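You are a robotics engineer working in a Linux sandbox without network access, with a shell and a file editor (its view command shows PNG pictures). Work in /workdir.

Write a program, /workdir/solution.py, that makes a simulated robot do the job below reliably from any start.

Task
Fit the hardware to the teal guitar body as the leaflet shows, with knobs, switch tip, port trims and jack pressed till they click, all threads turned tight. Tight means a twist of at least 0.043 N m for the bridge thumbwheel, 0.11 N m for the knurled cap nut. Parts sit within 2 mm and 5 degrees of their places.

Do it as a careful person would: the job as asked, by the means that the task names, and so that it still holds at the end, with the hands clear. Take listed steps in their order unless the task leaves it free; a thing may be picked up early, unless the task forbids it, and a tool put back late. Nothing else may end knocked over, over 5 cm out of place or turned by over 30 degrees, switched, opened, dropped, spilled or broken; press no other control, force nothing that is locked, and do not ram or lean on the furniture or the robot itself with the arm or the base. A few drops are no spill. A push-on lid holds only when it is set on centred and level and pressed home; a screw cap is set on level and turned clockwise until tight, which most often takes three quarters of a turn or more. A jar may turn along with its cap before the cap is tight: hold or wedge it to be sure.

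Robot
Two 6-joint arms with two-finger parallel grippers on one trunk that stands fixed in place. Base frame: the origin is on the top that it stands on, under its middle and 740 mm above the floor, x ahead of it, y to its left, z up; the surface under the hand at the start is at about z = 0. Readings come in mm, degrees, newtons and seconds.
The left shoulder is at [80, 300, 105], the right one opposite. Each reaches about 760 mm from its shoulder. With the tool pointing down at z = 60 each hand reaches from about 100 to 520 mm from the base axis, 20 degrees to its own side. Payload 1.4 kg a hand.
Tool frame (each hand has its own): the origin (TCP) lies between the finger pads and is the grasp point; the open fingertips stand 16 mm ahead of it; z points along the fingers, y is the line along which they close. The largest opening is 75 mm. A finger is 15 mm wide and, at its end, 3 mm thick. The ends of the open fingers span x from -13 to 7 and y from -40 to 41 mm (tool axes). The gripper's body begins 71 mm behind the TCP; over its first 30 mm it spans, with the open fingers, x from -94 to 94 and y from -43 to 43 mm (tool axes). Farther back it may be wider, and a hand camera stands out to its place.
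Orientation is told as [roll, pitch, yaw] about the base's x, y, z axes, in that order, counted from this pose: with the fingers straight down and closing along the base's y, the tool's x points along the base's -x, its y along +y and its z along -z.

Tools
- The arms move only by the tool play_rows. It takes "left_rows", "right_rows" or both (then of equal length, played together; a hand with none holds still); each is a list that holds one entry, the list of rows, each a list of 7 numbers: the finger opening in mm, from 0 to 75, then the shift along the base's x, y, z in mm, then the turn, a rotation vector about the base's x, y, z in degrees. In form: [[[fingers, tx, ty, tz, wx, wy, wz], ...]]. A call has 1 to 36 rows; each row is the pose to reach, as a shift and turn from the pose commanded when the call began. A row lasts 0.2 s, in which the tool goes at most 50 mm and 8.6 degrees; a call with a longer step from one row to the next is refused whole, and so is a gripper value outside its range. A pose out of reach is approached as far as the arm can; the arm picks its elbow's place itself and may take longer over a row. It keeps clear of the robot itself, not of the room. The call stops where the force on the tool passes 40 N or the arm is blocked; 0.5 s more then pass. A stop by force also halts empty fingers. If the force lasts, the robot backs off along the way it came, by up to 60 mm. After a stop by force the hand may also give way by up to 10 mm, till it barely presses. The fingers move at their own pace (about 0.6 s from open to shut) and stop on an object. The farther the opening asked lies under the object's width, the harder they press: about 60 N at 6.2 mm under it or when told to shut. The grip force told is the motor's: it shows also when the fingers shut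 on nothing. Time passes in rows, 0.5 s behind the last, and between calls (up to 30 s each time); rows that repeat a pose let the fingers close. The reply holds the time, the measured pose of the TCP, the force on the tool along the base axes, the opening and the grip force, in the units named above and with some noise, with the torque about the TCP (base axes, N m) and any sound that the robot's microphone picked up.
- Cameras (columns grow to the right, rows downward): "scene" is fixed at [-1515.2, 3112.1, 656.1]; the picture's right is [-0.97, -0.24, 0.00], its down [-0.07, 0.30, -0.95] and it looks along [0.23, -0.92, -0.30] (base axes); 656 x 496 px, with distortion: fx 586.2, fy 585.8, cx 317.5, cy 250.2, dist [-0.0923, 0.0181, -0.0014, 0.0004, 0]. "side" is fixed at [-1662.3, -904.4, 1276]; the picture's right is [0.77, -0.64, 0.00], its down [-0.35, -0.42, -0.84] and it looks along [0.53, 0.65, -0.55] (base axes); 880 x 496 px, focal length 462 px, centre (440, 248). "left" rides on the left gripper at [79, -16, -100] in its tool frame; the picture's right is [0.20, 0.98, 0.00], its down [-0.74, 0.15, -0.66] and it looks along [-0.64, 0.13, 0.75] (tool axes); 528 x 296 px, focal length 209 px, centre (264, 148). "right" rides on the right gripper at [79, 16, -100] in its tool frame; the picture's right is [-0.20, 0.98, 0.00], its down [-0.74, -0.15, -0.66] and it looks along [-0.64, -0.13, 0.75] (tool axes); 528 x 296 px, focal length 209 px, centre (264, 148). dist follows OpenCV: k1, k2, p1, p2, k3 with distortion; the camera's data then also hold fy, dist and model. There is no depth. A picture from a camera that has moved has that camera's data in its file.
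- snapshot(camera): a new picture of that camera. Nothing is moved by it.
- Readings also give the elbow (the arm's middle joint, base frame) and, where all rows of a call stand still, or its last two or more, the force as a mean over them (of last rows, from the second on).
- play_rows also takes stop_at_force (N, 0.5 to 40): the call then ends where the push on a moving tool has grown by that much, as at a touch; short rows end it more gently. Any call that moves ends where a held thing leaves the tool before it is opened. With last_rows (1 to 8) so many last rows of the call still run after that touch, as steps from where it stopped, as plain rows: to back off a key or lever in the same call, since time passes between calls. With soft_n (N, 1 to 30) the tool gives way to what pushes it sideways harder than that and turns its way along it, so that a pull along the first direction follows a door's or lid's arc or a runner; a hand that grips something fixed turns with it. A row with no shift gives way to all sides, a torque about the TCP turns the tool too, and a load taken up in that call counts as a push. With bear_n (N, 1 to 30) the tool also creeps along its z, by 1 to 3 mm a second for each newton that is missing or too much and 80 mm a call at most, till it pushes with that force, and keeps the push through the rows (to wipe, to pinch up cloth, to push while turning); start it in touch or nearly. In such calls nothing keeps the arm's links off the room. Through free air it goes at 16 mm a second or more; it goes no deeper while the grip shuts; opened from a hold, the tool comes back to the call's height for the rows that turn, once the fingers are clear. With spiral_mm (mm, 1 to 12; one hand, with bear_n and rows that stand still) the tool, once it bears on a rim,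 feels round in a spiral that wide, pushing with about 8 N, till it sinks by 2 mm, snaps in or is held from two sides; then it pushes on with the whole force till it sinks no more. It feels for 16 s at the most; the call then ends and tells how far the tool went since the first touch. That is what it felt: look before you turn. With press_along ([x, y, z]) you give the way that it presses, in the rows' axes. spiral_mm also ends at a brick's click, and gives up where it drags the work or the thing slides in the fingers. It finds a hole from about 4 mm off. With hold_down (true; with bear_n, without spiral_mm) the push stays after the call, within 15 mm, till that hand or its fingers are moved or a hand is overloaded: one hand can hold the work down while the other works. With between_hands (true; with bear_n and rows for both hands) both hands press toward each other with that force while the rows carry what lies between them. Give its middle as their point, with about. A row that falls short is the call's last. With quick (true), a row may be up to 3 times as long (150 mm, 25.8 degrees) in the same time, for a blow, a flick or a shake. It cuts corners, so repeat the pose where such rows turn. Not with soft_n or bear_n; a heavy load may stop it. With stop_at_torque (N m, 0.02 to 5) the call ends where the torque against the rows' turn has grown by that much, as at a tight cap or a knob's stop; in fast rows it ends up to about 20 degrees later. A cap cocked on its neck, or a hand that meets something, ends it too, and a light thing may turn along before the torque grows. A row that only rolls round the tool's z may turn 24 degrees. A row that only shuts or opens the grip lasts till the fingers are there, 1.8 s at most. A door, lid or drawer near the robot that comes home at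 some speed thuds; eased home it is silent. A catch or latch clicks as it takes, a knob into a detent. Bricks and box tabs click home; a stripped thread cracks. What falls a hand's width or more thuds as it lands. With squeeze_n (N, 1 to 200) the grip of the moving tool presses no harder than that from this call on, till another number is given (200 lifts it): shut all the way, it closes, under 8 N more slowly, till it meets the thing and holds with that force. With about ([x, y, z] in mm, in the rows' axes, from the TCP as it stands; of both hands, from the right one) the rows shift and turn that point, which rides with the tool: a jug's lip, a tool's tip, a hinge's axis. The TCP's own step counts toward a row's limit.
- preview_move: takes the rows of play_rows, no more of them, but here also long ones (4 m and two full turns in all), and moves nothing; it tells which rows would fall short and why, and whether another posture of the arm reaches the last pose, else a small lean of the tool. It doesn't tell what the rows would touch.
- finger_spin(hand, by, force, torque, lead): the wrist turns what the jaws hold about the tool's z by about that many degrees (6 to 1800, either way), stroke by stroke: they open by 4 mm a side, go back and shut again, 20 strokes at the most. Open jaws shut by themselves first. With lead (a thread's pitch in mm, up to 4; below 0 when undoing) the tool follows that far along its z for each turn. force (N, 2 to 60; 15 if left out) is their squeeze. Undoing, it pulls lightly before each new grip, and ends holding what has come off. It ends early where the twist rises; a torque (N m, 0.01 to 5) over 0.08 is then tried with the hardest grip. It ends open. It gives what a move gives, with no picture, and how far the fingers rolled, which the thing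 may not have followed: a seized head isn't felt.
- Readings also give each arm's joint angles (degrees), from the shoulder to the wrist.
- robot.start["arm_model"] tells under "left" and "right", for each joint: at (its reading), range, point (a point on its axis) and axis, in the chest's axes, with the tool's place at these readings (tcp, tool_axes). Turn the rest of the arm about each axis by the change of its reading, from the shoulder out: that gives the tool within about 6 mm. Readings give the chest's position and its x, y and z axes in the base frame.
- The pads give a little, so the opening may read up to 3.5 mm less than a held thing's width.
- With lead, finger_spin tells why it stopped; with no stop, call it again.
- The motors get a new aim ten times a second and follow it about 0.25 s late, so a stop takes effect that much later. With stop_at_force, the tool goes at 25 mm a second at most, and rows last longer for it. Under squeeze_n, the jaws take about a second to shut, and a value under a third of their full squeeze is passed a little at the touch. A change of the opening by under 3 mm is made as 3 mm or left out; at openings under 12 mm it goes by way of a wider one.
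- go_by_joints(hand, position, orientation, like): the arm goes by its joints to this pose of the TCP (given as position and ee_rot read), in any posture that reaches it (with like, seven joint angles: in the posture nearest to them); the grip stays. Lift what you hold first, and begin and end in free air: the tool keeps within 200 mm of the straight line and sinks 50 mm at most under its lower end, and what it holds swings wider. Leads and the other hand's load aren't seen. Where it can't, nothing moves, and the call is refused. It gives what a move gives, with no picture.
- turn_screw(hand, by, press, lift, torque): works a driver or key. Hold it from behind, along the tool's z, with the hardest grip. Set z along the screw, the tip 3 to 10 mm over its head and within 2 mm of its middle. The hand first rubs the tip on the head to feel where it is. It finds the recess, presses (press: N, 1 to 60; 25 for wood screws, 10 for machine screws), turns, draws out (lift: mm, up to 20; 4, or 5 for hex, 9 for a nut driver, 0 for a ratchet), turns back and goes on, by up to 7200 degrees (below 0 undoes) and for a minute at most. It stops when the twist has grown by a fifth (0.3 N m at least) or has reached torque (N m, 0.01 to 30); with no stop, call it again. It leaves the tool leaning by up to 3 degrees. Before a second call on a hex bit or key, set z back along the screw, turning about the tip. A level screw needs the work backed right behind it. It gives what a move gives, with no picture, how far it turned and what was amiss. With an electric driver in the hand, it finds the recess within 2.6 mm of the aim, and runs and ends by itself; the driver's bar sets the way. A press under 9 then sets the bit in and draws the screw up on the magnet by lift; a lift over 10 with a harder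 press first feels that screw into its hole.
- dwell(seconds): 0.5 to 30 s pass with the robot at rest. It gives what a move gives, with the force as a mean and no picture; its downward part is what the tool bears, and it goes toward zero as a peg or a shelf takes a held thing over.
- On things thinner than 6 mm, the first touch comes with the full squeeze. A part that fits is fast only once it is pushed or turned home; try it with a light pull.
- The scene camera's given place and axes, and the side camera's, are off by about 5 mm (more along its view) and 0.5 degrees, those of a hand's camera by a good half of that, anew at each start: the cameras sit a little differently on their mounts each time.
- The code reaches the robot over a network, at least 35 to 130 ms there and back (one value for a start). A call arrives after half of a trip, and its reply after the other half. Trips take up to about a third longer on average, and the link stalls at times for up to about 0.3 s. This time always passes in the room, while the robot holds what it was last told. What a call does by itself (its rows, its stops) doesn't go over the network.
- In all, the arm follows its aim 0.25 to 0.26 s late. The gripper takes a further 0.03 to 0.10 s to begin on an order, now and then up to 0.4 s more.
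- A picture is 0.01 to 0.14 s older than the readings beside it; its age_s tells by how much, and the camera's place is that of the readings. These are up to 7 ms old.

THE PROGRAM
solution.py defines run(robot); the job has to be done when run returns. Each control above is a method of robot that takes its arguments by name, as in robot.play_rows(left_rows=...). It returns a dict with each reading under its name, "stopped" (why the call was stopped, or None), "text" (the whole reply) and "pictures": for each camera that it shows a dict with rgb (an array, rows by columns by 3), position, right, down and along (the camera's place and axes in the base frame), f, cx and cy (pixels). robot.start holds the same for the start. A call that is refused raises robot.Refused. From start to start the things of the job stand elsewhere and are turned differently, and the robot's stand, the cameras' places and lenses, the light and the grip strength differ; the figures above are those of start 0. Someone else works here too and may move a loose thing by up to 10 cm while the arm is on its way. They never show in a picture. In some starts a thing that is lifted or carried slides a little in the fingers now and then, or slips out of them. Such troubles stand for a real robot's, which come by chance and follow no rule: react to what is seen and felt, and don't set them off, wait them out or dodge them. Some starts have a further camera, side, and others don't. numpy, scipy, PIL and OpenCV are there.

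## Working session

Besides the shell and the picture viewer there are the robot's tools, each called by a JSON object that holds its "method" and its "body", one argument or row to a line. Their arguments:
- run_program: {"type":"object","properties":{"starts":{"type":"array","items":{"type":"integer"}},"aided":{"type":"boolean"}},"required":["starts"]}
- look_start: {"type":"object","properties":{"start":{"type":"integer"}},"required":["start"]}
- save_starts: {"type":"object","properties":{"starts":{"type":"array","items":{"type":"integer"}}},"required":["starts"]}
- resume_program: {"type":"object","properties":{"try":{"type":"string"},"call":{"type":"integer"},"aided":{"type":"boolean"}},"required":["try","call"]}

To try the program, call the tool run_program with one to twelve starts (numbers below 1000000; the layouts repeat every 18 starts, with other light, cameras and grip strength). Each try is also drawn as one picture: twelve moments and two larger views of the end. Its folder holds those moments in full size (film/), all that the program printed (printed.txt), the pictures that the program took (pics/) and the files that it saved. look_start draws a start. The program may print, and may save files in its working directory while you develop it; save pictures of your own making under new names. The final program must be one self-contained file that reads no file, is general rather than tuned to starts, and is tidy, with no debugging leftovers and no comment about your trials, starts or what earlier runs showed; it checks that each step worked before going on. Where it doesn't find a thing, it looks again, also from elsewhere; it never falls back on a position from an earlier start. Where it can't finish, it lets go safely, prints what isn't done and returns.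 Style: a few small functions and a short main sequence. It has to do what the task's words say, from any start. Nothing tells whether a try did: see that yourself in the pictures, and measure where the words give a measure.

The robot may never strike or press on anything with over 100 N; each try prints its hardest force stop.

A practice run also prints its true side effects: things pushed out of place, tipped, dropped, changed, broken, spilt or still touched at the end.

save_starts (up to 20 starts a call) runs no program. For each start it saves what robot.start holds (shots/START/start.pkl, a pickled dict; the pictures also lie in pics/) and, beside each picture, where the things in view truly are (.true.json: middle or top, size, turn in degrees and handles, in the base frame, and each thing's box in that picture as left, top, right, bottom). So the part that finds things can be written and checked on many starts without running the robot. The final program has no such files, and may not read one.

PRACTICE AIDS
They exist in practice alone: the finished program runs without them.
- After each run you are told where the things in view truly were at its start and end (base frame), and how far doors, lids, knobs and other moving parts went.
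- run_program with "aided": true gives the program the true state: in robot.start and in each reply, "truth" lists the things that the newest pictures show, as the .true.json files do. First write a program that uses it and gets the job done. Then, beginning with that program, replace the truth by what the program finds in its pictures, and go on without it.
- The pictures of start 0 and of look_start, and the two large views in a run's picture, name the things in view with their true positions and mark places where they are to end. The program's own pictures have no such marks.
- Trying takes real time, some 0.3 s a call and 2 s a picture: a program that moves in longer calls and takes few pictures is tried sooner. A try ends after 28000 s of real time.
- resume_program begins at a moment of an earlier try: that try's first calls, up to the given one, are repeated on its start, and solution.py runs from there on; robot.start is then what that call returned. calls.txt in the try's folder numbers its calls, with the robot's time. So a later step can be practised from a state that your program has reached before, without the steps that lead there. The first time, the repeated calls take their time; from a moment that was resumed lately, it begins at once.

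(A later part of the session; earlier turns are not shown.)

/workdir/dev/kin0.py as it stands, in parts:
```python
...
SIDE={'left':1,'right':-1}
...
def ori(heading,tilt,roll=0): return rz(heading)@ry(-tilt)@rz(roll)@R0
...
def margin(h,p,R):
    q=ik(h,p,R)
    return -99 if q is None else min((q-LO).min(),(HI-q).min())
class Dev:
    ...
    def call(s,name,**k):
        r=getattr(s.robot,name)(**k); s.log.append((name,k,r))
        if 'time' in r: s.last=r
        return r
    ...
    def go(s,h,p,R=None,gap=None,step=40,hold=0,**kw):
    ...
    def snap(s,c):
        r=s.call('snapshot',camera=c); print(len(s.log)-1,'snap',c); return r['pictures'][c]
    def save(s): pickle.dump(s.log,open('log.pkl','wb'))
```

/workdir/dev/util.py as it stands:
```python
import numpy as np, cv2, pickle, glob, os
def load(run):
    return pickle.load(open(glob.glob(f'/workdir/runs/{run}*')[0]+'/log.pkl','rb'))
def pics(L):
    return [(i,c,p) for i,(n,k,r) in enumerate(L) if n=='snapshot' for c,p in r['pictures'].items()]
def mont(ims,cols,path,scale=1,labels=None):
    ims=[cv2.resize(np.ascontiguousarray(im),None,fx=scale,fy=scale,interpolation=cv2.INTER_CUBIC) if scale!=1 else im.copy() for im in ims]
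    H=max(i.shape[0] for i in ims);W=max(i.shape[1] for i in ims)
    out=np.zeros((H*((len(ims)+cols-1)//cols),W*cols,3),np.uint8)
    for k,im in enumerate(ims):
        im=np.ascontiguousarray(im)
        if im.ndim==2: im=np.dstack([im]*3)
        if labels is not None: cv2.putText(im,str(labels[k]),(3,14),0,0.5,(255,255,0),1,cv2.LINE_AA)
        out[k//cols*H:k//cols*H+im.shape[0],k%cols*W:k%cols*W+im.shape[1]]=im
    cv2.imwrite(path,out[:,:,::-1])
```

View /workdir/tmp/a.png

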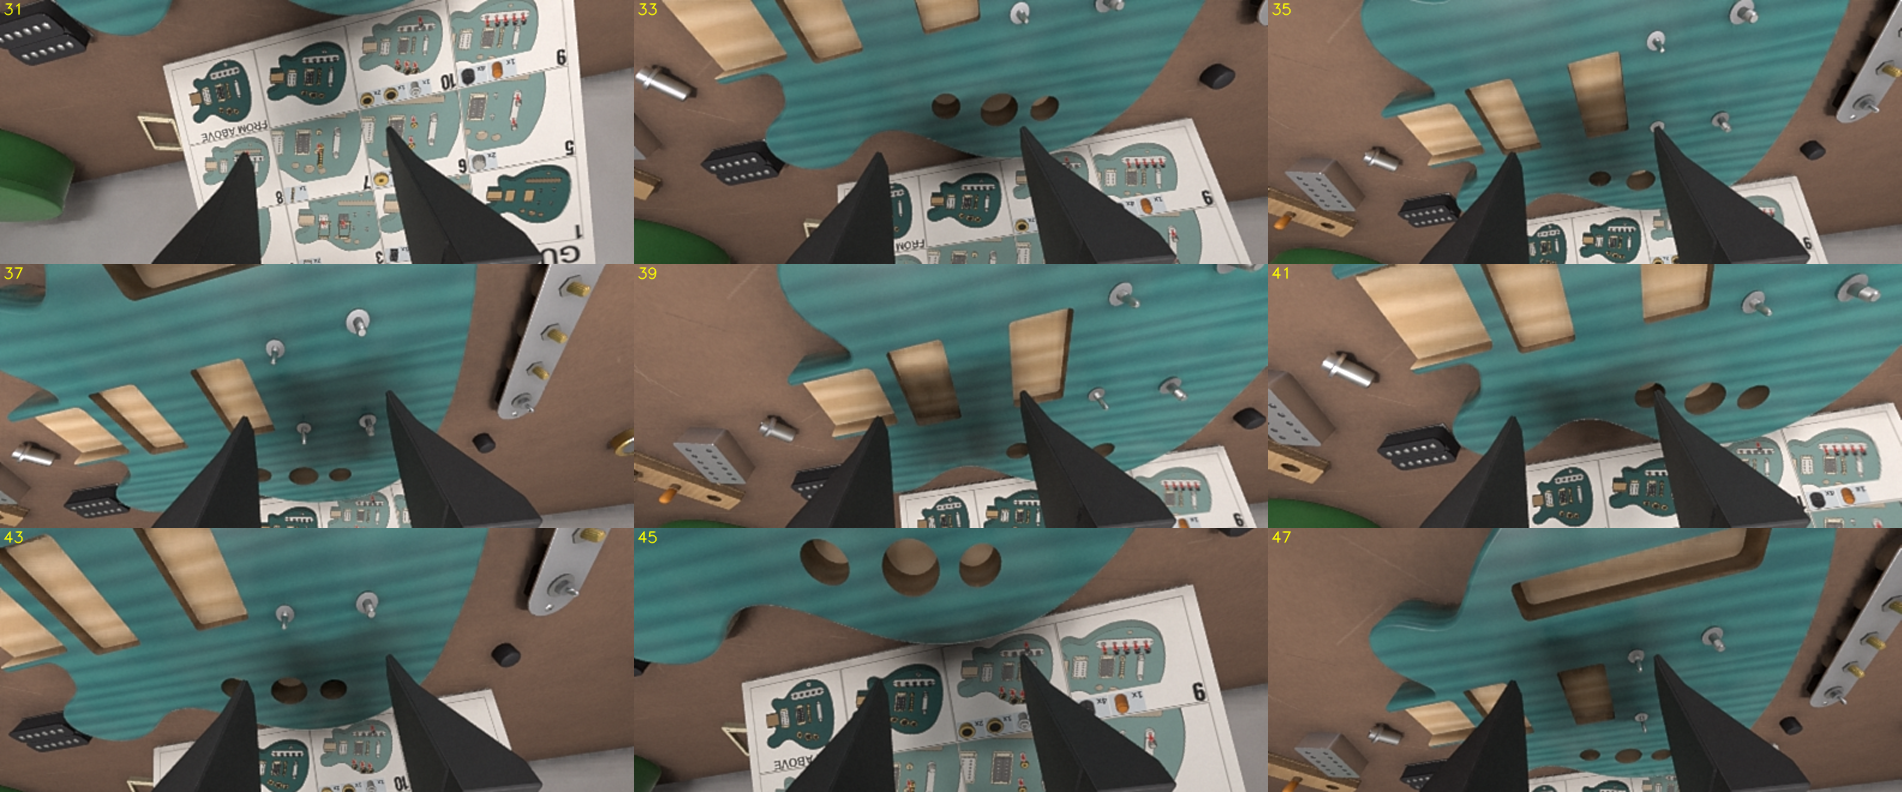

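View /workdir/tmp/b.png

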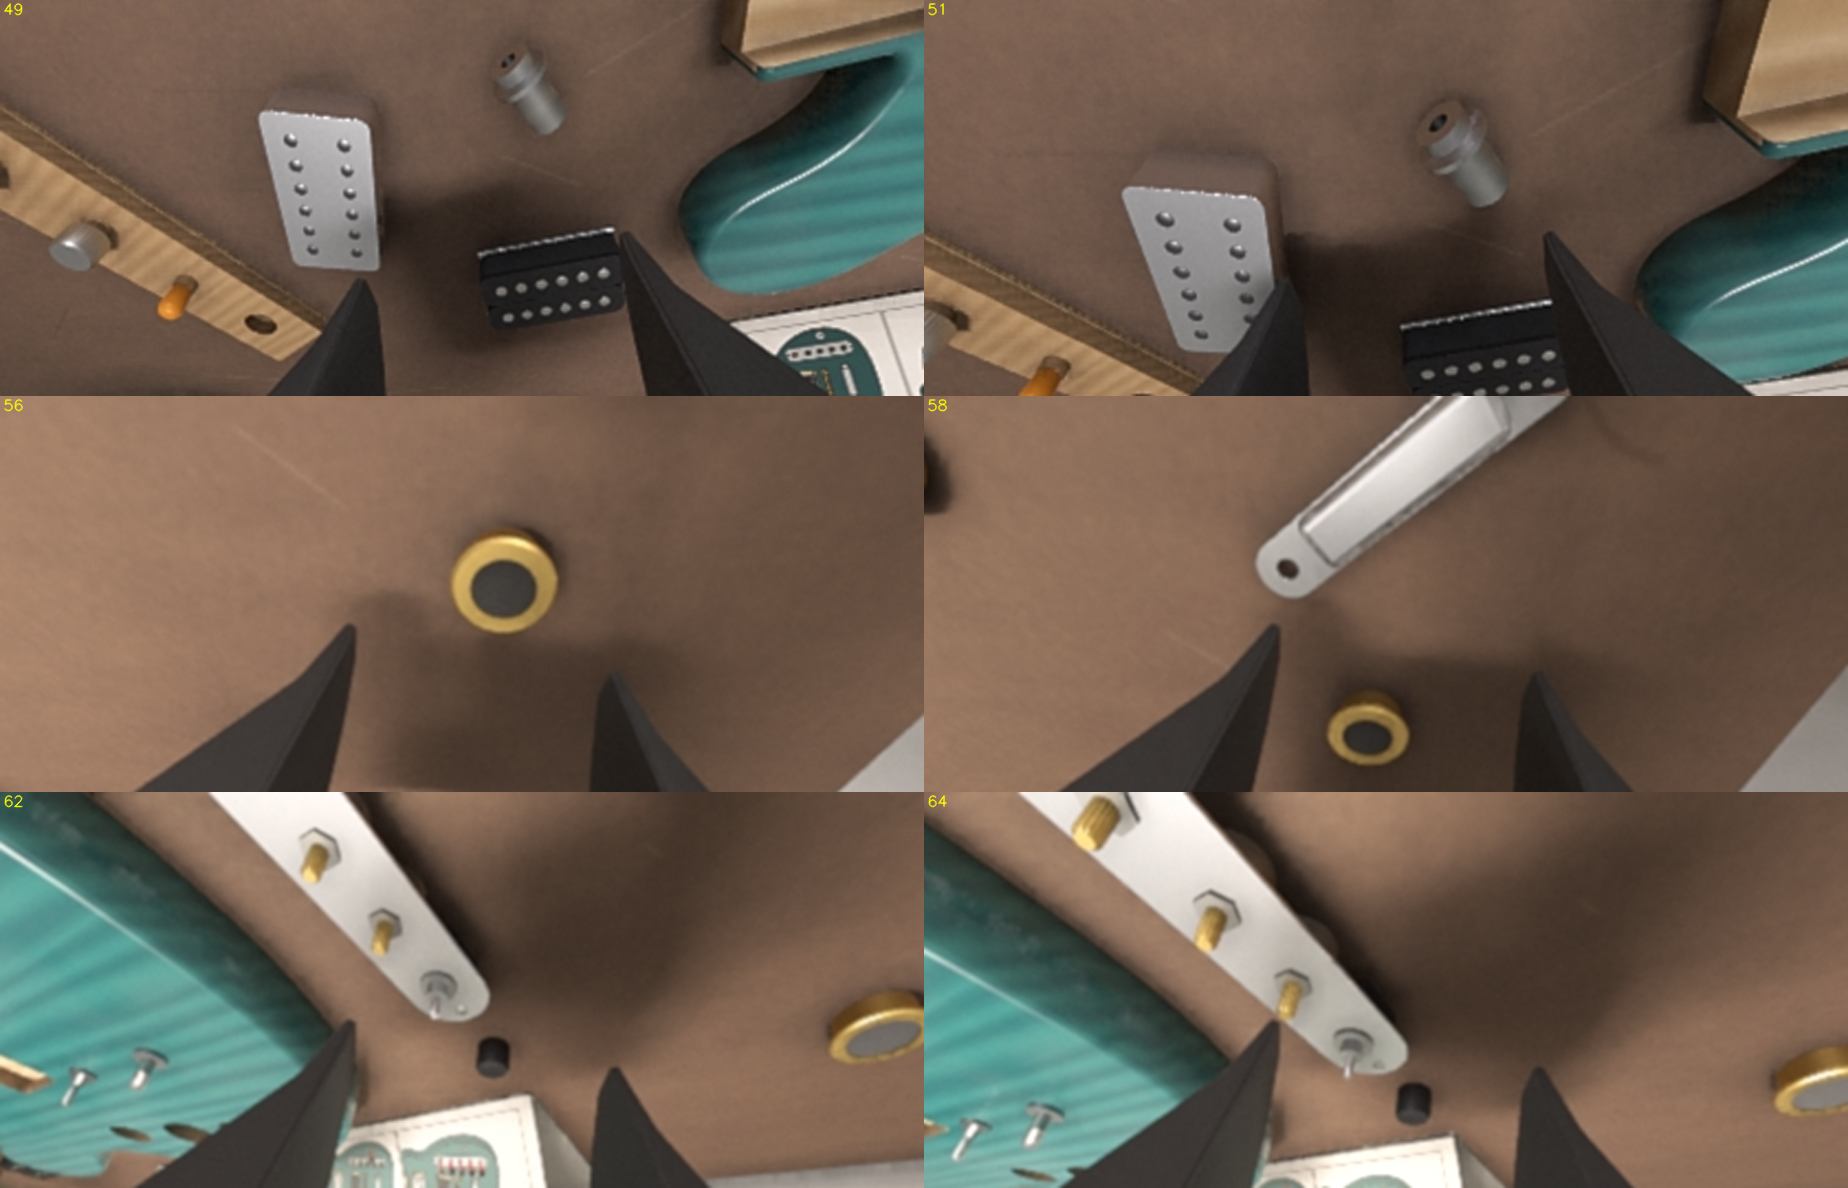

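```bash
cd /workdir
cat > dev/e2.py <<'E'
def look_pose(h,target,dist,heading,tilt,roll,row=90):
    R=ori(heading,tilt,roll); s=SIDE[h]
    cam=np.array([79,-16*s,-100.]); al=np.array([-.64,.13*s,.75]); dn=np.array([-.74,.15*s,-.66])
    d=al+dn*(row-148)/209; d/=np.linalg.norm(d)
    return np.array(target)-R@(cam+d*dist),R
def path_ok(h,a,b):
    w=Rot.from_matrix(b[1]@a[1].T).as_rotvec()
    for t in np.linspace(0,1,25):
        p=a[0]+(b[0]-a[0])*t;R=Rot.from_rotvec(w*t).as_matrix()@a[1]
        if margin(h,p,R)<3 or not clear(p,R): return False
    return True
PTS=np.array([[0,0,16],[0,40,16],[0,-40,16]]+[[x,y,z] for x in(-94,94) for y in(-80,80) for z in(-71,-130)],float)
def clear(p,R):
    q=p+PTS@R.T
    return q[:,2].min()>72 and (q[:,0]-0.5*q[:,2]).max()<515 and np.hypot(q[:,0],q[:,1]).min()>110
def run(robot):
    D=Dev(robot)
    ring=[t for t in robot.start['truth']]
    by=BY[round(robot.start['pictures']['scene']['position'][0])]
    rng=np.random.default_rng(int(abs(by))+7)
    for h in ('left','right'):
        if abs(by-300*SIDE[h])>450: continue
        o='left' if h=='right' else 'right'
        D.go(o,[250,500*SIDE[o],140],ori(45*SIDE[o],10))
        D.go(h,[380,300*SIDE[h],150],ori(0,15))
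        n=0
        for it in range(20000):
            tg=[358+rng.uniform(-110,90),by+rng.uniform(-70,70),45]
            az=np.degrees(np.arctan2(tg[1]-300*SIDE[h],tg[0]-60))
            b=look_pose(h,tg,rng.uniform(160,300),az+rng.uniform(-40,40),rng.uniform(-15,45),rng.uniform(-100,100))
            if not path_ok(h,D.cmd[h],b): continue
            if Rot.from_matrix(b[1]@D.cmd[h][1].T).magnitude()>np.radians(120): continue
            D.go(h,b[0],b[1],hold=1); D.snap(h); n+=1
            if n==36: break
        for p,R in [(np.array([330,300*SIDE[h],170.]),ori(0,25,r)) for r in(0,40,-40,80,-80)]:
            if path_ok(h,D.cmd[h],(p,R)): D.go(h,p,R); break
        D.go(h,[330,300*SIDE[h],170.],ori(0,25))
    D.save()
BY={-860:1,-861:1,-1622:301,-1231:-299}
E
cat dev/kin0.py dev/e2.py > solution.py
```

```text
(no output)
```

{"method": "run_program", "body": {
  "starts": [2,6,13],
  "aided": true
}}

```text
start 2: the program ran to its end; ended at 190 s after 152 calls; force stops 0; side effects: none; picture: runs/005_start2/film.png
truly, at the start (base frame, mm): open black pickup middle [283.0, -317.0, 12.0], turned 170.0 degrees; covered silver pickup middle [503.0, -266.0, 12.0], turned 168.0 degrees; pickup ring middle [152.0, -230.0, 4.0], turned 96.0 degrees; pickup ring middle [330.0, -474.0, 4.0], turned -129.0 degrees; gold bridge middle [124.0, 168.0, 6.0], turned -122.0 degrees; silver tailpiece middle [383.0, 272.0, 6.0], turned 90.0 degrees; control panel middle [565.0, 328.0, 18.0], turned -21.0 degrees; black knob middle [445.0, 533.0, 9.0], turned 73.0 degrees; black knob middle [459.0, 231.0, 9.0], turned -156.0 degrees; black knob middle [387.0, 498.0, 9.0], turned 96.0 degrees; bridge thumbwheel middle [359.0, -374.0, 23.0],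 turned -86.0 degrees; knurled cap nut middle [439.0, -368.0, 27.0], turned -86.0 degrees; bridge thumbwheel middle [399.0, -371.0, 23.0], turned -86.0 degrees; knurled cap nut middle [479.0, -365.0, 27.0], turned -86.0 degrees; amber switch tip middle [519.0, -362.0, 29.0], turned -86.0 degrees; jack socket middle [246.0, -416.0, 10.0], turned 71.0 degrees
truly, at the end (base frame, mm): open black pickup middle [283.0, -317.0, 12.0], turned 170.0 degrees; covered silver pickup middle [503.0, -266.0, 12.0], turned 168.0 degrees; pickup ring middle [152.0, -230.0, 4.0], turned 96.0 degrees; pickup ring middle [330.0, -474.0, 4.0], turned -129.0 degrees; gold bridge middle [124.0, 168.0, 6.0], turned -122.0 degrees; silver tailpiece middle [383.0, 272.0, 6.0], turned 90.0 degrees; control panel middle [565.0, 328.0, 18.0], turned -21.0 degrees; black knob middle [459.0, 231.0, 9.0], turned -156.0 degrees; bridge thumbwheel middle [359.0, -374.0, 23.0], turned -86.0 degrees; knurled cap nut middle [439.0, -368.0, 27.0], turned -86.0 degrees; bridge thumbwheel middle [399.0, -371.0, 23.0], turned -86.0 degrees; knurled cap nut middle [479.0, -365.0, 27.0], turned -86.0 degrees; amber switch tip middle [519.0, -362.0, 29.0], turned -86.0 degrees; jack socket middle [246.0, -416.0, 10.0], turned 71.0 degrees; large port trim middle [432.0, 438.0, 8.0], turned 2.0 degrees; peg board middle [459.0, -367.0, 13.0], turned -86.0 degrees
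0.3] F [0.2, 0.0, 0.3] gap 74.9  
110 snap right
111 right [352.3  -2.1 167.7] err [ 1.3 -1.3  0.4] [ 0.1 -0.  -0.2] F [-2.8, -2.0, -1.6] gap 74.9  
112 snap right
113 right [266.4 -21.2 155.8] err [ 0.4 -0.6  0.3] [-0.1 -0.1 -0.3] F [1.7, 1.2, 0.3] gap 74.9  
114 snap right
115 right [343.6  14.1 107.2] err [-0.9 -1.2 -3.6] [-0.3 -0.2  0.1] F [1.9, 1.1, 0.1] gap 74.9  
116 snap right
117 right [ 291.  -113.9  127.4] err [-1.2 -0.8  0.1] [ 0.1 -0.4 -0.1] F [0.1, 0.6, 0.4] gap 74.9  
118 snap right
119 right [ 359.4 -113.5  134.6] err [-0.3  1.  -1.8] [-0.   0.5  0. ] F [-1.4, -1.5, -0.4] gap 74.9  
120 snap right
121 right [355.7  48.  132.1] err [-0.5  1.3  1.2] [-0.2  0.1  0. ] F [-0.1, -1.9, -1.0] gap 74.9  
122 snap right
123 right [255.  -47.8 140.8] err [ 0.2  3.9 -1.1] [-0.1  0.4  0.4] F [0.5, 1.5, 2.3] gap 74.9  
124 snap right
125 right [268.7 -82.4 139.2] err [-0.9  0.2  0.3] [ 0.2 -0.1  0.3] F [-2.1, -1.6, -0.2] gap 74.9  
126 snap right
127 right [327.4 -35.9 133.9] err [-0.6  0.3  1.3] [-0.4  0.2 -0.1] F [1.1, 0.7, 0.5] gap 74.9  
128 snap right
129 right [271. -48. 145.] err [0.2 0.6 0.2] [0.4 0.  0.4] F [2.0, 3.1, 2.1] gap 74.9  
130 snap right
131 right [279.    9.9 112. ] err [ 0.1 -0.8  1.3] [-0.3 -0.  -0.2] F [0.1, -0.5, 0.7] gap 74.9  
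132 snap right
133 right [424.5  21.   97.4] err [0.5 2.  1.2] [ 0.3 -0.3  0.5] F [-2.7, -2.3, -0.3] gap 74.9  
134 snap right
135 right [297.1 -69.9 118.4] err [ 1.  -0.8  0.7] [ 0.2 -0.3  0.1] F [1.8, 1.0, 0.4] gap 74.9  
136 snap right
137 right [384.8  21.9 134. ] err [-2.2  0.7  1.3] [-0.   0.2 -0.3] F [-1.0, -1.5, -0.8] gap 74.9  
138 snap right
139 right [439.1 -11.4  90.9] err [-1.1 -0.5  1.9] [0.1 0.  0. ] F [4.0, 2.4, 1.1] gap 74.9  
140 snap right
141 right [283.2  35.1  90.3] err [0.9 0.1 0.6] [ 0.  -0.   0.1] F [-1.9, -5.0, -1.7] gap 74.9  
142 snap right
143 right [285.7  -3.3 142.9] err [-0.5  0.3  0.9] [-0.2  0.  -0.2] F [0.3, 0.8, 1.1] gap 74.9  
144 snap right
145 right [332.5  -5.  167. ] err [-2.5 -0.   0.6] [-0.   0.2  0.3] F [-0.8, -2.0, -0.4] gap 74.9  
146 snap right
147 right [302.8 -48.7 164.3] err [0.8 1.  0.2] [-0.2  0.   0.1] F [-0.2, -0.4, 0.3] gap 74.9  
148 snap right
149 right [290.  -64.4 140.1] err [ 0.7  0.3 -0. ] [ 0.1 -0.   0.2] F [-4.1, -3.5, -2.3] gap 74.9  
150 snap right
151 right [ 330. -300.  170.] err [ 0.8 -1.3  0.8] [-0.3  0.2  0.1] F [-0.4, 0.3, -0.3] gap 74.9  
152 right [ 330. -300.  170.] err [ 1.  -0.9  0.8] [-0.1  0.2  0.2] F [2.0, 0.1, 1.1] gap 74.9

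start 6: the program ran to its end; ended at 90 s after 76 calls; force stops 0; side effects: none; picture: runs/005_start6/film.png
truly, at the start (base frame, mm): open black pickup middle [442.0, 55.0, 12.0], turned -175.0 degrees; covered silver pickup middle [103.0, -54.0, 12.0], turned -79.0 degrees; pickup ring middle [60.0, 140.0, 4.0], turned -89.0 degrees; pickup ring middle [234.0, -210.0, 4.0], turned 50.0 degrees; gold bridge middle [374.0, 675.0, 6.0], turned 3.0 degrees; silver tailpiece middle [445.0, 562.0, 6.0], turned -52.0 degrees; control panel middle [558.0, 806.0, 18.0], turned -11.0 degrees; black knob middle [303.0, 531.0, 9.0], turned -42.0 degrees; black knob middle [339.0, 595.0, 9.0], turned 16.0 degrees; amber switch tip middle [451.0, -42.0, 29.0], turned -93.0 degrees; jack socket middle [561.0, -6.0, 10.0], turned 159.0 degrees; large port trim middle [244.0, 749.0, 8.0], turned 170.0 degrees; small port trim middle [484.0, 640.0, 8.0], turned 129.0 degrees; teal guitar body middle [358.0, 301.0, 29.0], turned -90.0 degrees; lid middle [615.0, -250.0, 88.0], turned -90.0 degrees; hardware leaflet middle [644.0, 300.0, 133.0], turned -90.0 degrees
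truly, at the end (base frame, mm): open black pickup middle [442.0, 55.0, 12.0], turned -175.0 degrees; covered silver pickup middle [103.0, -54.0, 12.0], turned -79.0 degrees; pickup ring middle [60.0, 140.0, 4.0], turned -89.0 degrees; pickup ring middle [234.0, -210.0, 4.0], turned 50.0 degrees; gold bridge middle [374.0, 675.0, 6.0], turned 3.0 degrees; silver tailpiece middle [445.0, 562.0, 6.0], turned -52.0 degrees; control panel middle [558.0, 806.0, 18.0], turned -11.0 degrees; black knob middle [303.0, 531.0, 9.0], turned -42.0 degrees; jack socket middle [561.0, -6.0, 10.0], turned 159.0 degrees; small port trim middle [588.0, 593.0, 8.0], turned 46.0 degrees; large port trim middle [244.0, 749.0, 8.0], turned 170.0 degrees; small port trim middle [484.0, 640.0, 8.0], turned 129.0 degrees; teal guitar body middle [358.0, 301.0, 29.0], turned -90.0 degrees; hardware leaflet middle [644.0, 300.0, 133.0], turned -90.0 degrees; peg board middle [392.0, -39.0, 13.0], turned -93.0 degrees; lid middle [615.0, -250.0, 88.0], turned -90.0 degrees
 0.1] gap 75.1  
32 snap left
33 left [420.6 300.1 135.4] err [-0.1  1.3 -0.1] [0.2 0.  0.3] F [-2.4, -0.2, -1.7] gap 75.1  
34 snap left
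35 left [317.4 335.2 131.9] err [-0.7  0.8 -0.4] [-0.2 -0.1  0.2] F [1.8, 0.0, 0.3] gap 75.1  
36 snap left
37 left [367.  330.3 117.2] err [ 0.   0.7 -0.6] [ 0.3 -0.1 -0.4] F [-2.7, -0.8, -0.3] gap 75.1  
38 snap left
39 left [319.1 216.6 163.6] err [ 1.2 -0.2  0.1] [-0.2  0.  -0.1] F [0.0, -0.2, 0.8] gap 75.1  
40 snap left
41 left [209.6 289.8 160.9] err [ 1.   1.8 -0.1] [0.  0.1 0.1] F [-0.3, -1.4, -2.1] gap 75.1  
42 snap left
43 left [388.3 331.5 163.4] err [-0.2 -0.3  0. ] [-0.2  0.1 -0.2] F [-3.3, 0.5, -1.1] gap 75.1  
44 snap left
45 left [342.7 274.5 179.9] err [-0.6  0.5 -0.3] [0.1 0.3 0.1] F [2.2, -0.3, 0.8] gap 75.1  
46 snap left
47 left [250.1 286.2 101.2] err [-0.4  0.6  0.1] [-0.2  0.3  0.2] F [1.2, -1.7, 0.4] gap 75.1  
48 snap left
49 left [270.3 365.5 155.8] err [-0.5  0.9 -0.7] [ 0.2 -0.1  0.1] F [-3.8, -0.8, -2.1] gap 75.1  
50 snap left
51 left [289.8 209.2 172.5] err [-0.2  0.3  0.1] [-0.4  0.3 -0.1] F [0.2, 0.1, 1.2] gap 75.1  
52 snap left
53 left [210.7 244.6 150.7] err [-1.2  1.3  0.5] [-0.2  0.1  0.3] F [-0.2, -1.4, 1.0] gap 75.1  
54 snap left
55 left [295.9 260.3 110.8] err [-0.6 -0.1 -0.9] [ 0.2 -0.2 -0.1] F [-2.4, 0.2, -0.5] gap 75.1  
56 snap left
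57 left [357.2 373.5  89. ] err [-1.   0.5  0.2] [ 0.2 -0.1 -0.3] F [-2.2, -0.8, 0.3] gap 75.1  
58 snap left
59 left [274.9 265.1 159. ] err [0.6 0.4 0.4] [0.1 0.  0.1] F [1.0, 0.0, 0.5] gap 75.1  
60 snap left
61 left [241.  326.8 110.7] err [ 0.5 -1.4  0.9] [-0.1  0.9  0.8] F [0.7, 0.4, 0.5] gap 75.1  
62 snap left
63 left [260.4 292.1 105. ] err [ 0.5 -1.8  0.5] [ 0.3 -0.   0.6] F [-0.3, 0.1, -0.2] gap 75.1  
64 snap left
65 left [212.3 305.4 129.5] err [ 0.7 -0.7  0.2] [0.5 0.5 0.2] F [0.7, 0.5, 1.4] gap 75.1  
66 snap left
67 left [303.5 341.6 104.5] err [ 0.5 -1.1  0.5] [-0.4  0.5  0.5] F [-1.2, -0.2, -0.6] gap 75.1  
68 snap left
69 left [232.5 258.3 106.5] err [ 1.7 -2.   2.1] [-0.9  0.4  0.4] F [0.4, -0.1, 1.1] gap 75.1  
70 snap left
71 left [326.6 319.4 150.7] err [ 1.8 -0.8  0.5] [-0.2  0.5  0.6] F [-1.6, -0.7, -1.3] gap 75.1  
72 snap left
73 left [417.1 372.3 117.6] err [ 0.4 -1.1  0.7] [-0.3  0.4  0.4] F [-1.6, -1.6, -1.0] gap 75.1  
74 snap left
75 left [330. 300. 170.] err [ 0.9 -1.2  0.9] [-0.2  0.5  0.8] F [2.7, 0.7, 1.1] gap 75.1  
76 left [330. 300. 170.] err [ 0.9 -1.3  0.9] [-0.2  0.5  0.8] F [1.5, -0.1, 0.7] gap 75.1

start 13: the program ran to its end; ended at 95 s after 76 calls; force stops 0; side effects: none; picture: runs/005_start13/film.png
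truly, at the start (base frame, mm): open black pickup middle [475.0, -547.0, 12.0], turned 179.0 degrees; covered silver pickup middle [399.0, -631.0, 12.0], turned -110.0 degrees; pickup ring middle [61.0, -502.0, 4.0], turned -58.0 degrees; pickup ring middle [652.0, -567.0, 4.0], turned 62.0 degrees; silver tailpiece middle [352.0, 230.0, 6.0], turned -140.0 degrees; control panel middle [361.0, -46.0, 18.0], turned 2.0 degrees; black knob middle [494.0, -55.0, 9.0], turned 79.0 degrees; jack socket middle [381.0, -542.0, 10.0], turned -51.0 degrees; large port trim middle [539.0, 124.0, 8.0], turned 50.0 degrees; small port trim middle [442.0, 221.0, 8.0], turned 89.0 degrees; teal guitar body middle [358.0, -299.0, 29.0], turned -90.0 degrees; hardware leaflet middle [638.0, -264.0, 133.0], turned -90.0 degrees
truly, at the end (base frame, mm): open black pickup middle [475.0, -547.0, 12.0], turned 179.0 degrees; covered silver pickup middle [399.0, -631.0, 12.0], turned -110.0 degrees; pickup ring middle [61.0, -502.0, 4.0], turned -58.0 degrees; pickup ring middle [652.0, -567.0, 4.0], turned 62.0 degrees; silver tailpiece middle [352.0, 230.0, 6.0], turned -140.0 degrees; control panel middle [361.0, -46.0, 18.0], turned 2.0 degrees; black knob middle [494.0, -55.0, 9.0], turned 79.0 degrees; amber switch tip middle [428.0, -722.0, 29.0], turned -65.0 degrees; jack socket middle [381.0, -542.0, 10.0], turned -51.0 degrees; large port trim middle [539.0, 124.0, 8.0], turned 50.0 degrees; small port trim middle [442.0, 221.0, 8.0], turned 89.0 degrees; teal guitar body middle [358.0, -299.0, 29.0], turned -90.0 degrees; hardware leaflet middle [638.0, -264.0, 133.0], turned -90.0 degrees
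.8, -2.3] gap 75.0  
34 snap right
35 right [ 262.8 -358.8  137. ] err [ 0.6 -3.   0.1] [-0.1 -0.3 -0.3] F [-0.6, 0.4, 0.8] gap 75.0  
36 snap right
37 right [ 217.6 -325.2  154.8] err [ 0.6 -1.5  1.1] [-0.3  0.1  0.1] F [0.7, 0.0, 1.7] gap 75.0  
38 snap right
39 right [ 365.  -312.3  137.8] err [-0.  -0.7  0.8] [-0.2 -0.1  0.1] F [-2.4, -0.3, -0.8] gap 75.0  
40 snap right
41 right [ 241.3 -316.6  125.7] err [ 0.7 -3.3  0.5] [-0.   0.2 -0.3] F [0.1, 0.2, 0.8] gap 75.0  
42 snap right
43 right [ 252.7 -280.9  121.5] err [ 0.4 -0.2  0.1] [0.1 0.1 0. ] F [-0.5, -0.6, -0.1] gap 75.0  
44 snap right
45 right [ 347.8 -262.1  147.4] err [-1.8  0.6  0.4] [ 0.1  0.1 -0.3] F [-0.4, -0.4, -0.7] gap 75.0  
46 snap right
47 right [ 399.  -221.9  143.5] err [ 0.1 -0.5  0.5] [-0.1  0.   0.2] F [-2.1, -0.7, -0.8] gap 75.0  
48 snap right
49 right [ 372.5 -304.4  154.1] err [1.1 0.1 1.2] [-0.3  0.1 -0.1] F [3.6, 0.1, 2.0] gap 75.0  
50 snap right
51 right [ 403.1 -226.1  139.8] err [-0.5 -0.5 -0.7] [-0.2  0.2  0.1] F [1.6, 1.0, 1.0] gap 75.0  
52 snap right
53 right [ 238.9 -328.5  152.2] err [ 0.1 -0.5  0.8] [-0.3 -0.  -0.3] F [0.3, -0.3, 0.5] gap 75.0  
54 snap right
55 right [ 222.7 -288.4  105.8] err [-0.8  0.1 -0. ] [ 0.1 -0.2  0.2] F [1.8, -1.8, -0.9] gap 75.0  
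56 snap right
57 right [ 191.9 -272.3  170.8] err [-0.3  0.3 -0.4] [-0.2  0.1 -0.2] F [-0.9, -0.5, -0.6] gap 75.0  
58 snap right
59 right [ 340.5 -216.9  162.9] err [-2.  -0.6 -1.6] [ 0.1 -0.   0.3] F [-1.1, 0.9, -0.2] gap 75.0  
60 snap right
61 right [ 213.4 -238.   114.5] err [1.2 1.9 1.5] [ 0.1 -0.1  0.1] F [0.5, 0.9, 0.5] gap 75.0  
62 snap right
63 right [ 350.7 -267.5  119.3] err [0.9 1.2 1.2] [ 0.2  0.1 -0.1] F [-1.2, -0.8, 0.3] gap 75.0  
64 snap right
65 right [ 402.3 -254.4  101. ] err [ 0.  -1.6 -0.5] [-0.4  0.2  0.3] F [-2.0, -0.8, 0.1] gap 75.0  
66 snap right
67 right [ 358.  -276.7  104.3] err [ 0.   0.  -0.7] [ 0.2  0.1 -0.2] F [0.4, 0.5, -0.1] gap 75.0  
68 snap right
69 right [ 337.8 -281.9  129.5] err [-0.   0.7 -0.1] [-0.  -0.2  0.4] F [-1.3, -0.4, -0.3] gap 75.0  
70 snap right
71 right [ 270.4 -311.9  130.2] err [ 1.1 -0.9  0.1] [0.2 0.3 0.2] F [0.9, 1.4, 1.1] gap 75.0  
72 snap right
73 right [ 397.6 -263.   116.9] err [-0.6 -2.3  1.4] [-0.1  0.   0.1] F [1.7, -0.1, 0.0] gap 75.0  
74 snap right
75 right [ 330. -300.  170.] err [ 0.8 -0.7  2.5] [0.3 0.1 0. ] F [0.2, 0.0, -1.2] gap 75.0  
76 right [ 330. -300.  170.] err [ 0.8 -0.5  2.5] [ 0.4  0.1 -0. ] F [0.4, 0.0, 0.7] gap 75.0
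```

```bash
ls /workdir/runs
```

```text
002_start1
003_start0
004_start13
005_start13
005_start2
005_start6
```

```bash
cd /workdir && ls -l --time-style=full-iso runs/005*/printed.txt runs/005*/solution.py runs/005*/log.pkl | awk '{print $7,$9}'; cat >> dev/util.py <<'E'
def cam_of(p):
    return np.array(p['position'],float),np.array([p['right'],p['down'],p['along']],float).T
def proj(p,X,cam=None):
    t,R=cam or cam_of(p); c=(np.asarray(X,float)-t)@R
    return np.stack([p['cx']+p['f']*c[...,0]/c[...,2],p['cy']+p['f']*c[...,1]/c[...,2]],-1),c[...,2]
def ortho(p,z,x0,x1,y0,y1,res,cam=None):
    xs=np.arange(x1,x0,-res);ys=np.arange(y1,y0,-res)
    X=np.stack(np.broadcast_arrays(xs[:,None],ys[None,:],np.array(z,float)),-1)
    uv,d=proj(p,X,cam); uv=(uv-0.5).astype(np.float32); uv[d<10]=-5
    return cv2.remap(p['rgb'],uv[...,0],uv[...,1],cv2.INTER_CUBIC)
E
python3 - <<'E'
import sys; sys.path.insert(0,'/workdir/dev')
from util import *
P=pics(load('005_start13'))[:12]
mont([ortho(p,45,180,540,-299-190,-299+190,1) for i,c,p in P],4,'/workdir/tmp/a.png',1,[i for i,_,_ in P])
E
```

```text
01:35:28.823381653 runs/005_start13/log.pkl
01:35:28.815924594 runs/005_start13/printed.txt
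01:33:57.622005419 runs/005_start13/solution.py
01:37:18.111385648 runs/005_start2/log.pkl
01:37:18.094052590 runs/005_start2/printed.txt
01:34:02.700921967 runs/005_start2/solution.py
01:35:27.675381611 runs/005_start6/log.pkl
01:35:27.651192273 runs/005_start6/printed.txt
01:33:59.863715826 runs/005_start6/solution.py
```

View /workdir/tmp/a.png

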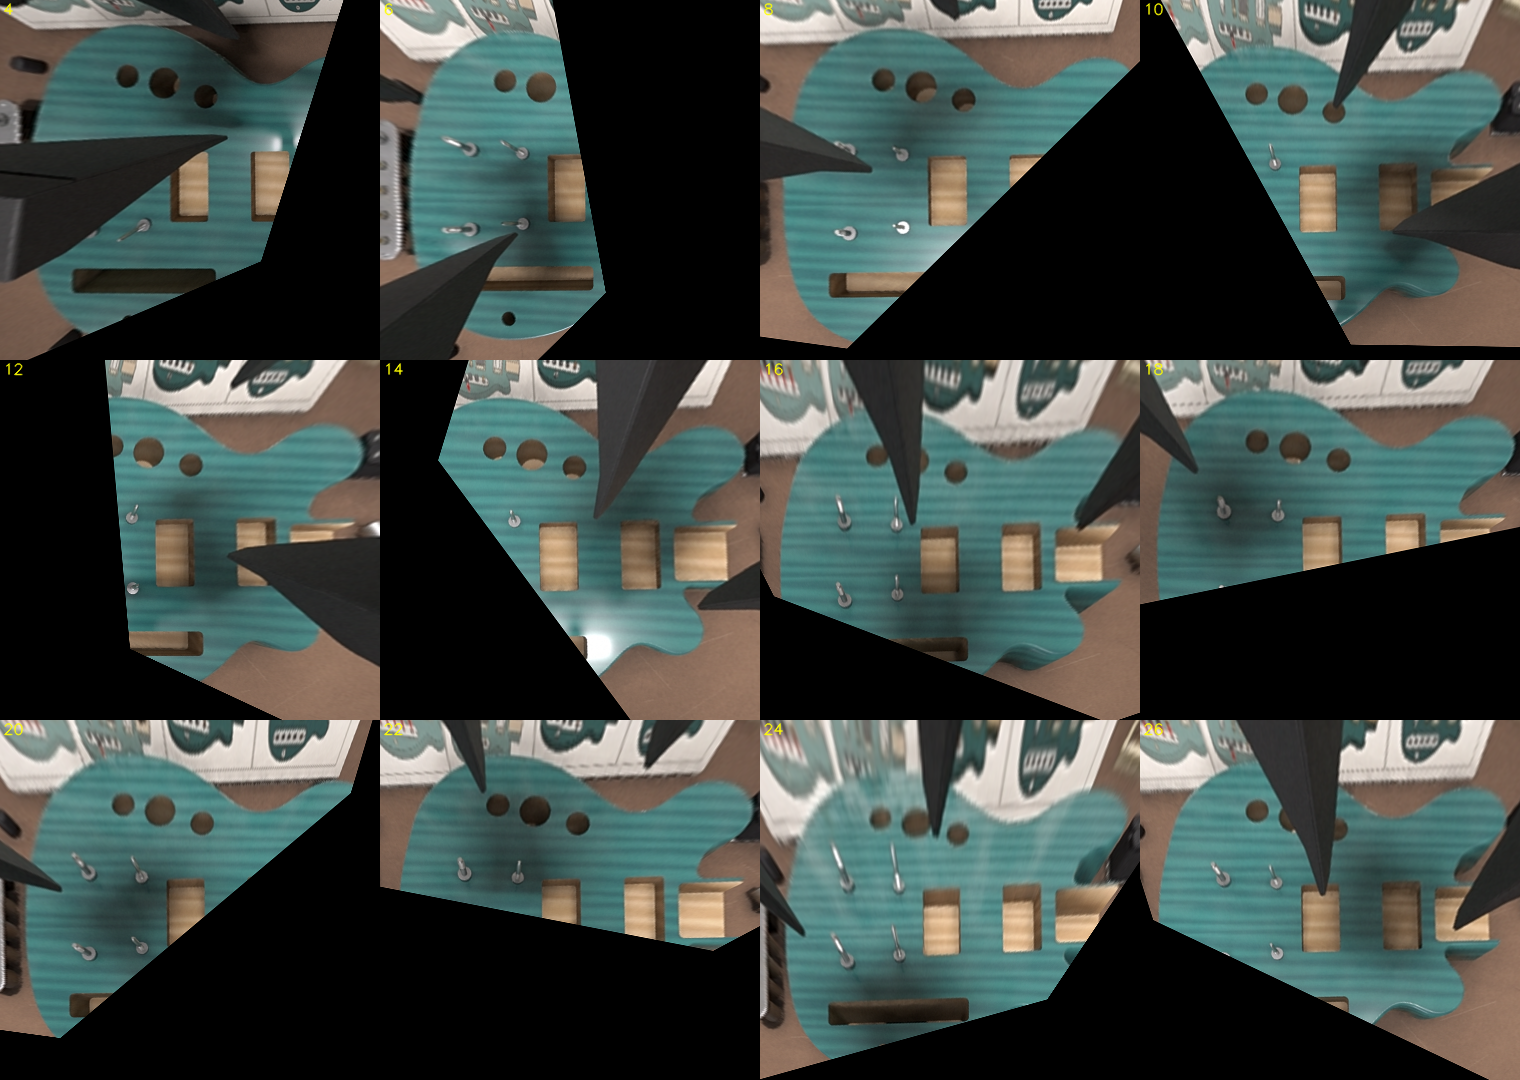

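```bash
cd /workdir && cat > dev/ba0.py <<'E'
import sys; sys.path.insert(0,'/workdir/dev')
from util import *
from scipy.spatial.transform import Rotation as Rot
from scipy.optimize import least_squares
np.set_printoptions(precision=2,suppress=True,linewidth=200)
def circle(x,y,r,n):
    a=np.arange(n)*2*np.pi/n; N=np.c_[np.cos(a),np.sin(a)]
    return np.array([x,y])+r*N,N
def rrect(x,y,hx,hy,n1,n2,m=5):
    P=[];N=[]
    for s in(1,-1):
        for t in np.linspace(-1,1,n1): P.append([x+t*(hx-m),y+s*hy]);N.append([0,s])
        for t in np.linspace(-1,1,n2): P.append([x+s*hx,y+t*(hy-m)]);N.append([s,0])
    return np.array(P),np.array(N,float)
def body(m):
    L=[rrect(*m[0:4],20,10),rrect(*m[4:8],20,10),rrect(*m[8:12],5,40),circle(*m[12:15],24),circle(*m[15:18],30),circle(*m[18:21],24),circle(*m[21:24],16)]
    P=np.vstack([l[0] for l in L]);N=np.vstack([l[1] for l in L])
    return np.c_[P,np.zeros(len(P))],np.c_[N,np.zeros(len(P))],np.concatenate([[i]*len(l[0]) for i,l in enumerate(L)])
M0=np.array([-9,2,36,20, -9,-84,36,20, -107,48,13,75, 109,71,12, 101,31,16, 89,-13,12, -145,62,7.])
def teal(c):
    c=c.astype(np.float32); return np.clip(((c[...,1]+c[...,2])/2-c[...,0])/(c.sum(-1)/3+10)/0.25,0,1)
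def search(img,uv,n,reach):
    s=np.arange(-reach-2,reach+2.01,0.5); t=np.c_[-n[:,1],n[:,0]]
    pr=0
    for k in(-.7,0,.7):
        q=(uv[:,None]+s[None,:,None]*n[:,None]+k*t[:,None]-0.5).astype(np.float32)
        pr=pr+cv2.remap(img,q[...,0],q[...,1],cv2.INTER_CUBIC,borderMode=cv2.BORDER_REPLICATE)/3
    g=np.linalg.norm(pr[:,2:]-pr[:,:-2],axis=2)[:,3:-3]
    T=teal(pr); inner=pr[:,:-8]
    warm=np.clip((inner[...,0]-inner[...,2])/(inner.sum(-1)/3+10)/0.15,0,1)
    sc=np.sqrt(g)*T[:,8:]*warm*np.exp(-0.5*(s[4:-4]/reach)**2)
    pk=(g[:,1:-1]>=g[:,2:])&(g[:,1:-1]>=g[:,:-2]); sc=sc[:,1:-1]*pk
    k=sc.argmax(1); i=np.arange(len(k)); a,b,c=g[i,k],g[i,k+1],g[i,k+2]
    d=s[5:-5][k]+0.25*(a-c)/np.minimum(a-2*b+c,-1e-6)
    return d,sc[i,k]>1.2
def upd(cam,d): return cam[0]+d[:3],Rot.from_rotvec(d[3:],degrees=True).as_matrix()@cam[1]
def measure(p,cam,m,reach):
    P,N,g=body(m); uv,z=proj(p,P,cam); T=np.c_[-N[:,1],N[:,0],N[:,2]]
    t=proj(p,P+0.1*T,cam)[0]-uv; t/=np.linalg.norm(t,axis=1)[:,None]; n=np.c_[t[:,1],-t[:,0]]
    n*=np.sign(((proj(p,P+0.1*N,cam)[0]-uv)*n).sum(1))[:,None]
    vis=np.nonzero((z>20)&(uv[:,0]>4)&(uv[:,0]<524)&(uv[:,1]>4)&(uv[:,1]<292))[0]
    if len(vis)==0: return vis,np.zeros((0,2)),np.zeros((0,2))
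    d,ok=search(p['f32'],uv[vis],n[vis],reach)
    return vis[ok],(uv[vis]+d[:,None]*n[vis])[ok],n[vis][ok]
def fitcam(p,cam,m,reaches):
    P=body(m)[0]; c0=cam
    for reach in reaches:
        i,q,n=measure(p,cam,m,reach)
        def res(d): return np.r_[((proj(p,P[i],upd(cam,d))[0]-q)*n).sum(1),d[:3]/20,d[3:]/4]
        r=least_squares(res,np.zeros(6),loss='cauchy',f_scale=max(reach/6,0.3)); cam=upd(cam,r.x)
    return cam,i,q,n,r.fun[:-6]
if __name__=='__main__':
    V=[]
    for run,by in(('005_start13',-299),('005_start2',1),('005_start6',301)):
        L=load(run)
        for i,c,p in pics(L):
            p=dict(p); p['f32']=p['rgb'].astype(np.float32); p.update(run=run,hand=c,i=i,org=np.array([358,by,45.]),read=L[i-1][2])
            t,R=cam_of(p); R=Rot.from_matrix(R).as_matrix(); p['cam0']=(t-p['org'],R); cam=p['cam0']
            o=ortho(p,0,-200,200,-200,200,2,cam); T=teal(o); o=o.astype(np.float32)
            W=np.clip((o[...,0]-o[...,2])/(o.sum(-1)/3+10)/0.15,0,1)
            best=None
            for sc in(0.94,1,1.06,1.12):
                K=np.zeros((160,160),np.float32); P,N,g=body(M0)
                for s,v in((4,-1),(-4,1)):
                    q=np.round(80-(P+s*N)[:,:2]/sc/2).astype(int).clip(0,159); np.add.at(K,(q[:,0],q[:,1]),v)
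                C=cv2.matchTemplate(W,np.maximum(K,0),cv2.TM_CCORR)+cv2.matchTemplate(T,np.maximum(-K,0),cv2.TM_CCORR)-cv2.matchTemplate(T,np.maximum(K,0),cv2.TM_CCORR)
                k=np.unravel_index(C.argmax(),C.shape)
                if best is None or C.max()>best[0]: best=(C.max(),sc,k)
            _,sc,k=best; off=np.r_[(20-np.array(k))*2,0]
            cam=((cam[0]-off)*sc,cam[1])
            p['cam'],idx,q,n,r=fitcam(p,cam,M0,[10,7,5,3,3])
            p['n']=(abs(r)<1.5).sum(); p['groups']=len(set(body(M0)[2][idx[abs(r)<1.5]]))
            V.append(p)
    V=[p for p in V if p['n']>60 and p['groups']>=3]; print(len(V))
    m=M0.copy()
    for it in range(8):
        H=np.zeros((24,24));b=np.zeros(24);ob=[]
        for p in V:
            p['cam'],i,q,n,r=fitcam(p,p['cam'],m,[3 if it<4 else 2])
            def res(x): return ((proj(p,body(m+x[6:])[0][i],upd(p['cam'],x[:6]))[0]-q)*n).sum(1)
            r=res(np.zeros(30)); J=np.array([(res(np.eye(30)[k]*1e-3)-r)/1e-3 for k in range(30)]).T
            w=1/(1+(r/0.4)**2); A=J.T@(J*w[:,None])+np.eye(30)*1e-3; g=J.T@(w*r)
            S=A[6:,:6]@np.linalg.inv(A[:6,:6]); H+=A[6:,6:]-S@A[:6,6:]; b+=g[6:]-S@g[:6]; ob.append(r)
            p['cov']=np.linalg.inv(A[:6,:6]); p['rms']=np.median(abs(r))
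        m=m-np.linalg.solve(H+np.eye(24)*1.0,b)
        print(it,np.median(abs(np.concatenate(ob))),m)
    for p in V: del p['f32']
    pickle.dump((V,m),open('/workdir/tmp/ba0.pkl','wb'))
E
time python3 dev/ba0.py
```

```text
142
0 0.2909933990954905 [  -8.82    2.23   36.17   20.14   -8.79  -83.43   36.19   20.16 -105.94   50.16   12.95   76.15  109.52   69.23   12.19  101.38   29.41   16.3    87.08  -15.15   12.02 -145.51   64.46    6.37]
1 0.15370480030379233 [  -8.63    2.23   36.19   20.17   -8.6   -83.24   36.2    20.18 -105.43   50.74   12.93   76.5   109.57   68.63   12.19  101.42   28.92   16.33   86.47  -15.82   12.18 -145.95   65.45    6.03]
2 0.12326610708877378 [  -8.49    2.2    36.16   20.16   -8.47  -83.15   36.16   20.17 -105.11   50.9    12.91   76.6   109.53   68.34   12.21  101.38   28.71   16.34   86.28  -16.02   12.24 -146.31   65.93    6.33]
3 0.11375422895301723 [  -8.39    2.18   36.13   20.15   -8.38  -83.1    36.13   20.15 -104.92   50.92   12.9    76.61  109.5    68.22   12.22  101.35   28.62   16.34   86.22  -16.08   12.25 -146.59   66.14    6.71]
4 0.10719240825964171 [  -8.35    2.18   36.12   20.14   -8.34  -83.06   36.12   20.15 -104.83   50.92   12.9    76.59  109.48   68.17   12.22  101.33   28.59   16.33   86.21  -16.08   12.25 -146.74   66.19    6.95]
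5 0.10513734650613353 [  -8.3     2.18   36.11   20.14   -8.3   -83.02   36.1    20.14 -104.73   50.9    12.89   76.57  109.48   68.14   12.21  101.33   28.58   16.33   86.2   -16.08   12.25 -146.91   66.22    7.19]
6 0.10432885311862834 [  -8.26    2.18   36.09   20.13   -8.26  -82.97   36.08   20.13 -104.64   50.87   12.89   76.52  109.47   68.11   12.21  101.32   28.57   16.32   86.2   -16.06   12.24 -147.09   66.2     7.42]
7 0.10344681306358047 [  -8.24    2.19   36.09   20.12   -8.24  -82.95   36.08   20.12 -104.6    50.86   12.88   76.5   109.46   68.1    12.21  101.32   28.57   16.32   86.2   -16.06   12.24 -147.16   66.2     7.52]
real	0m24.474s
user	0m23.935s
sys	0m0.596s
```

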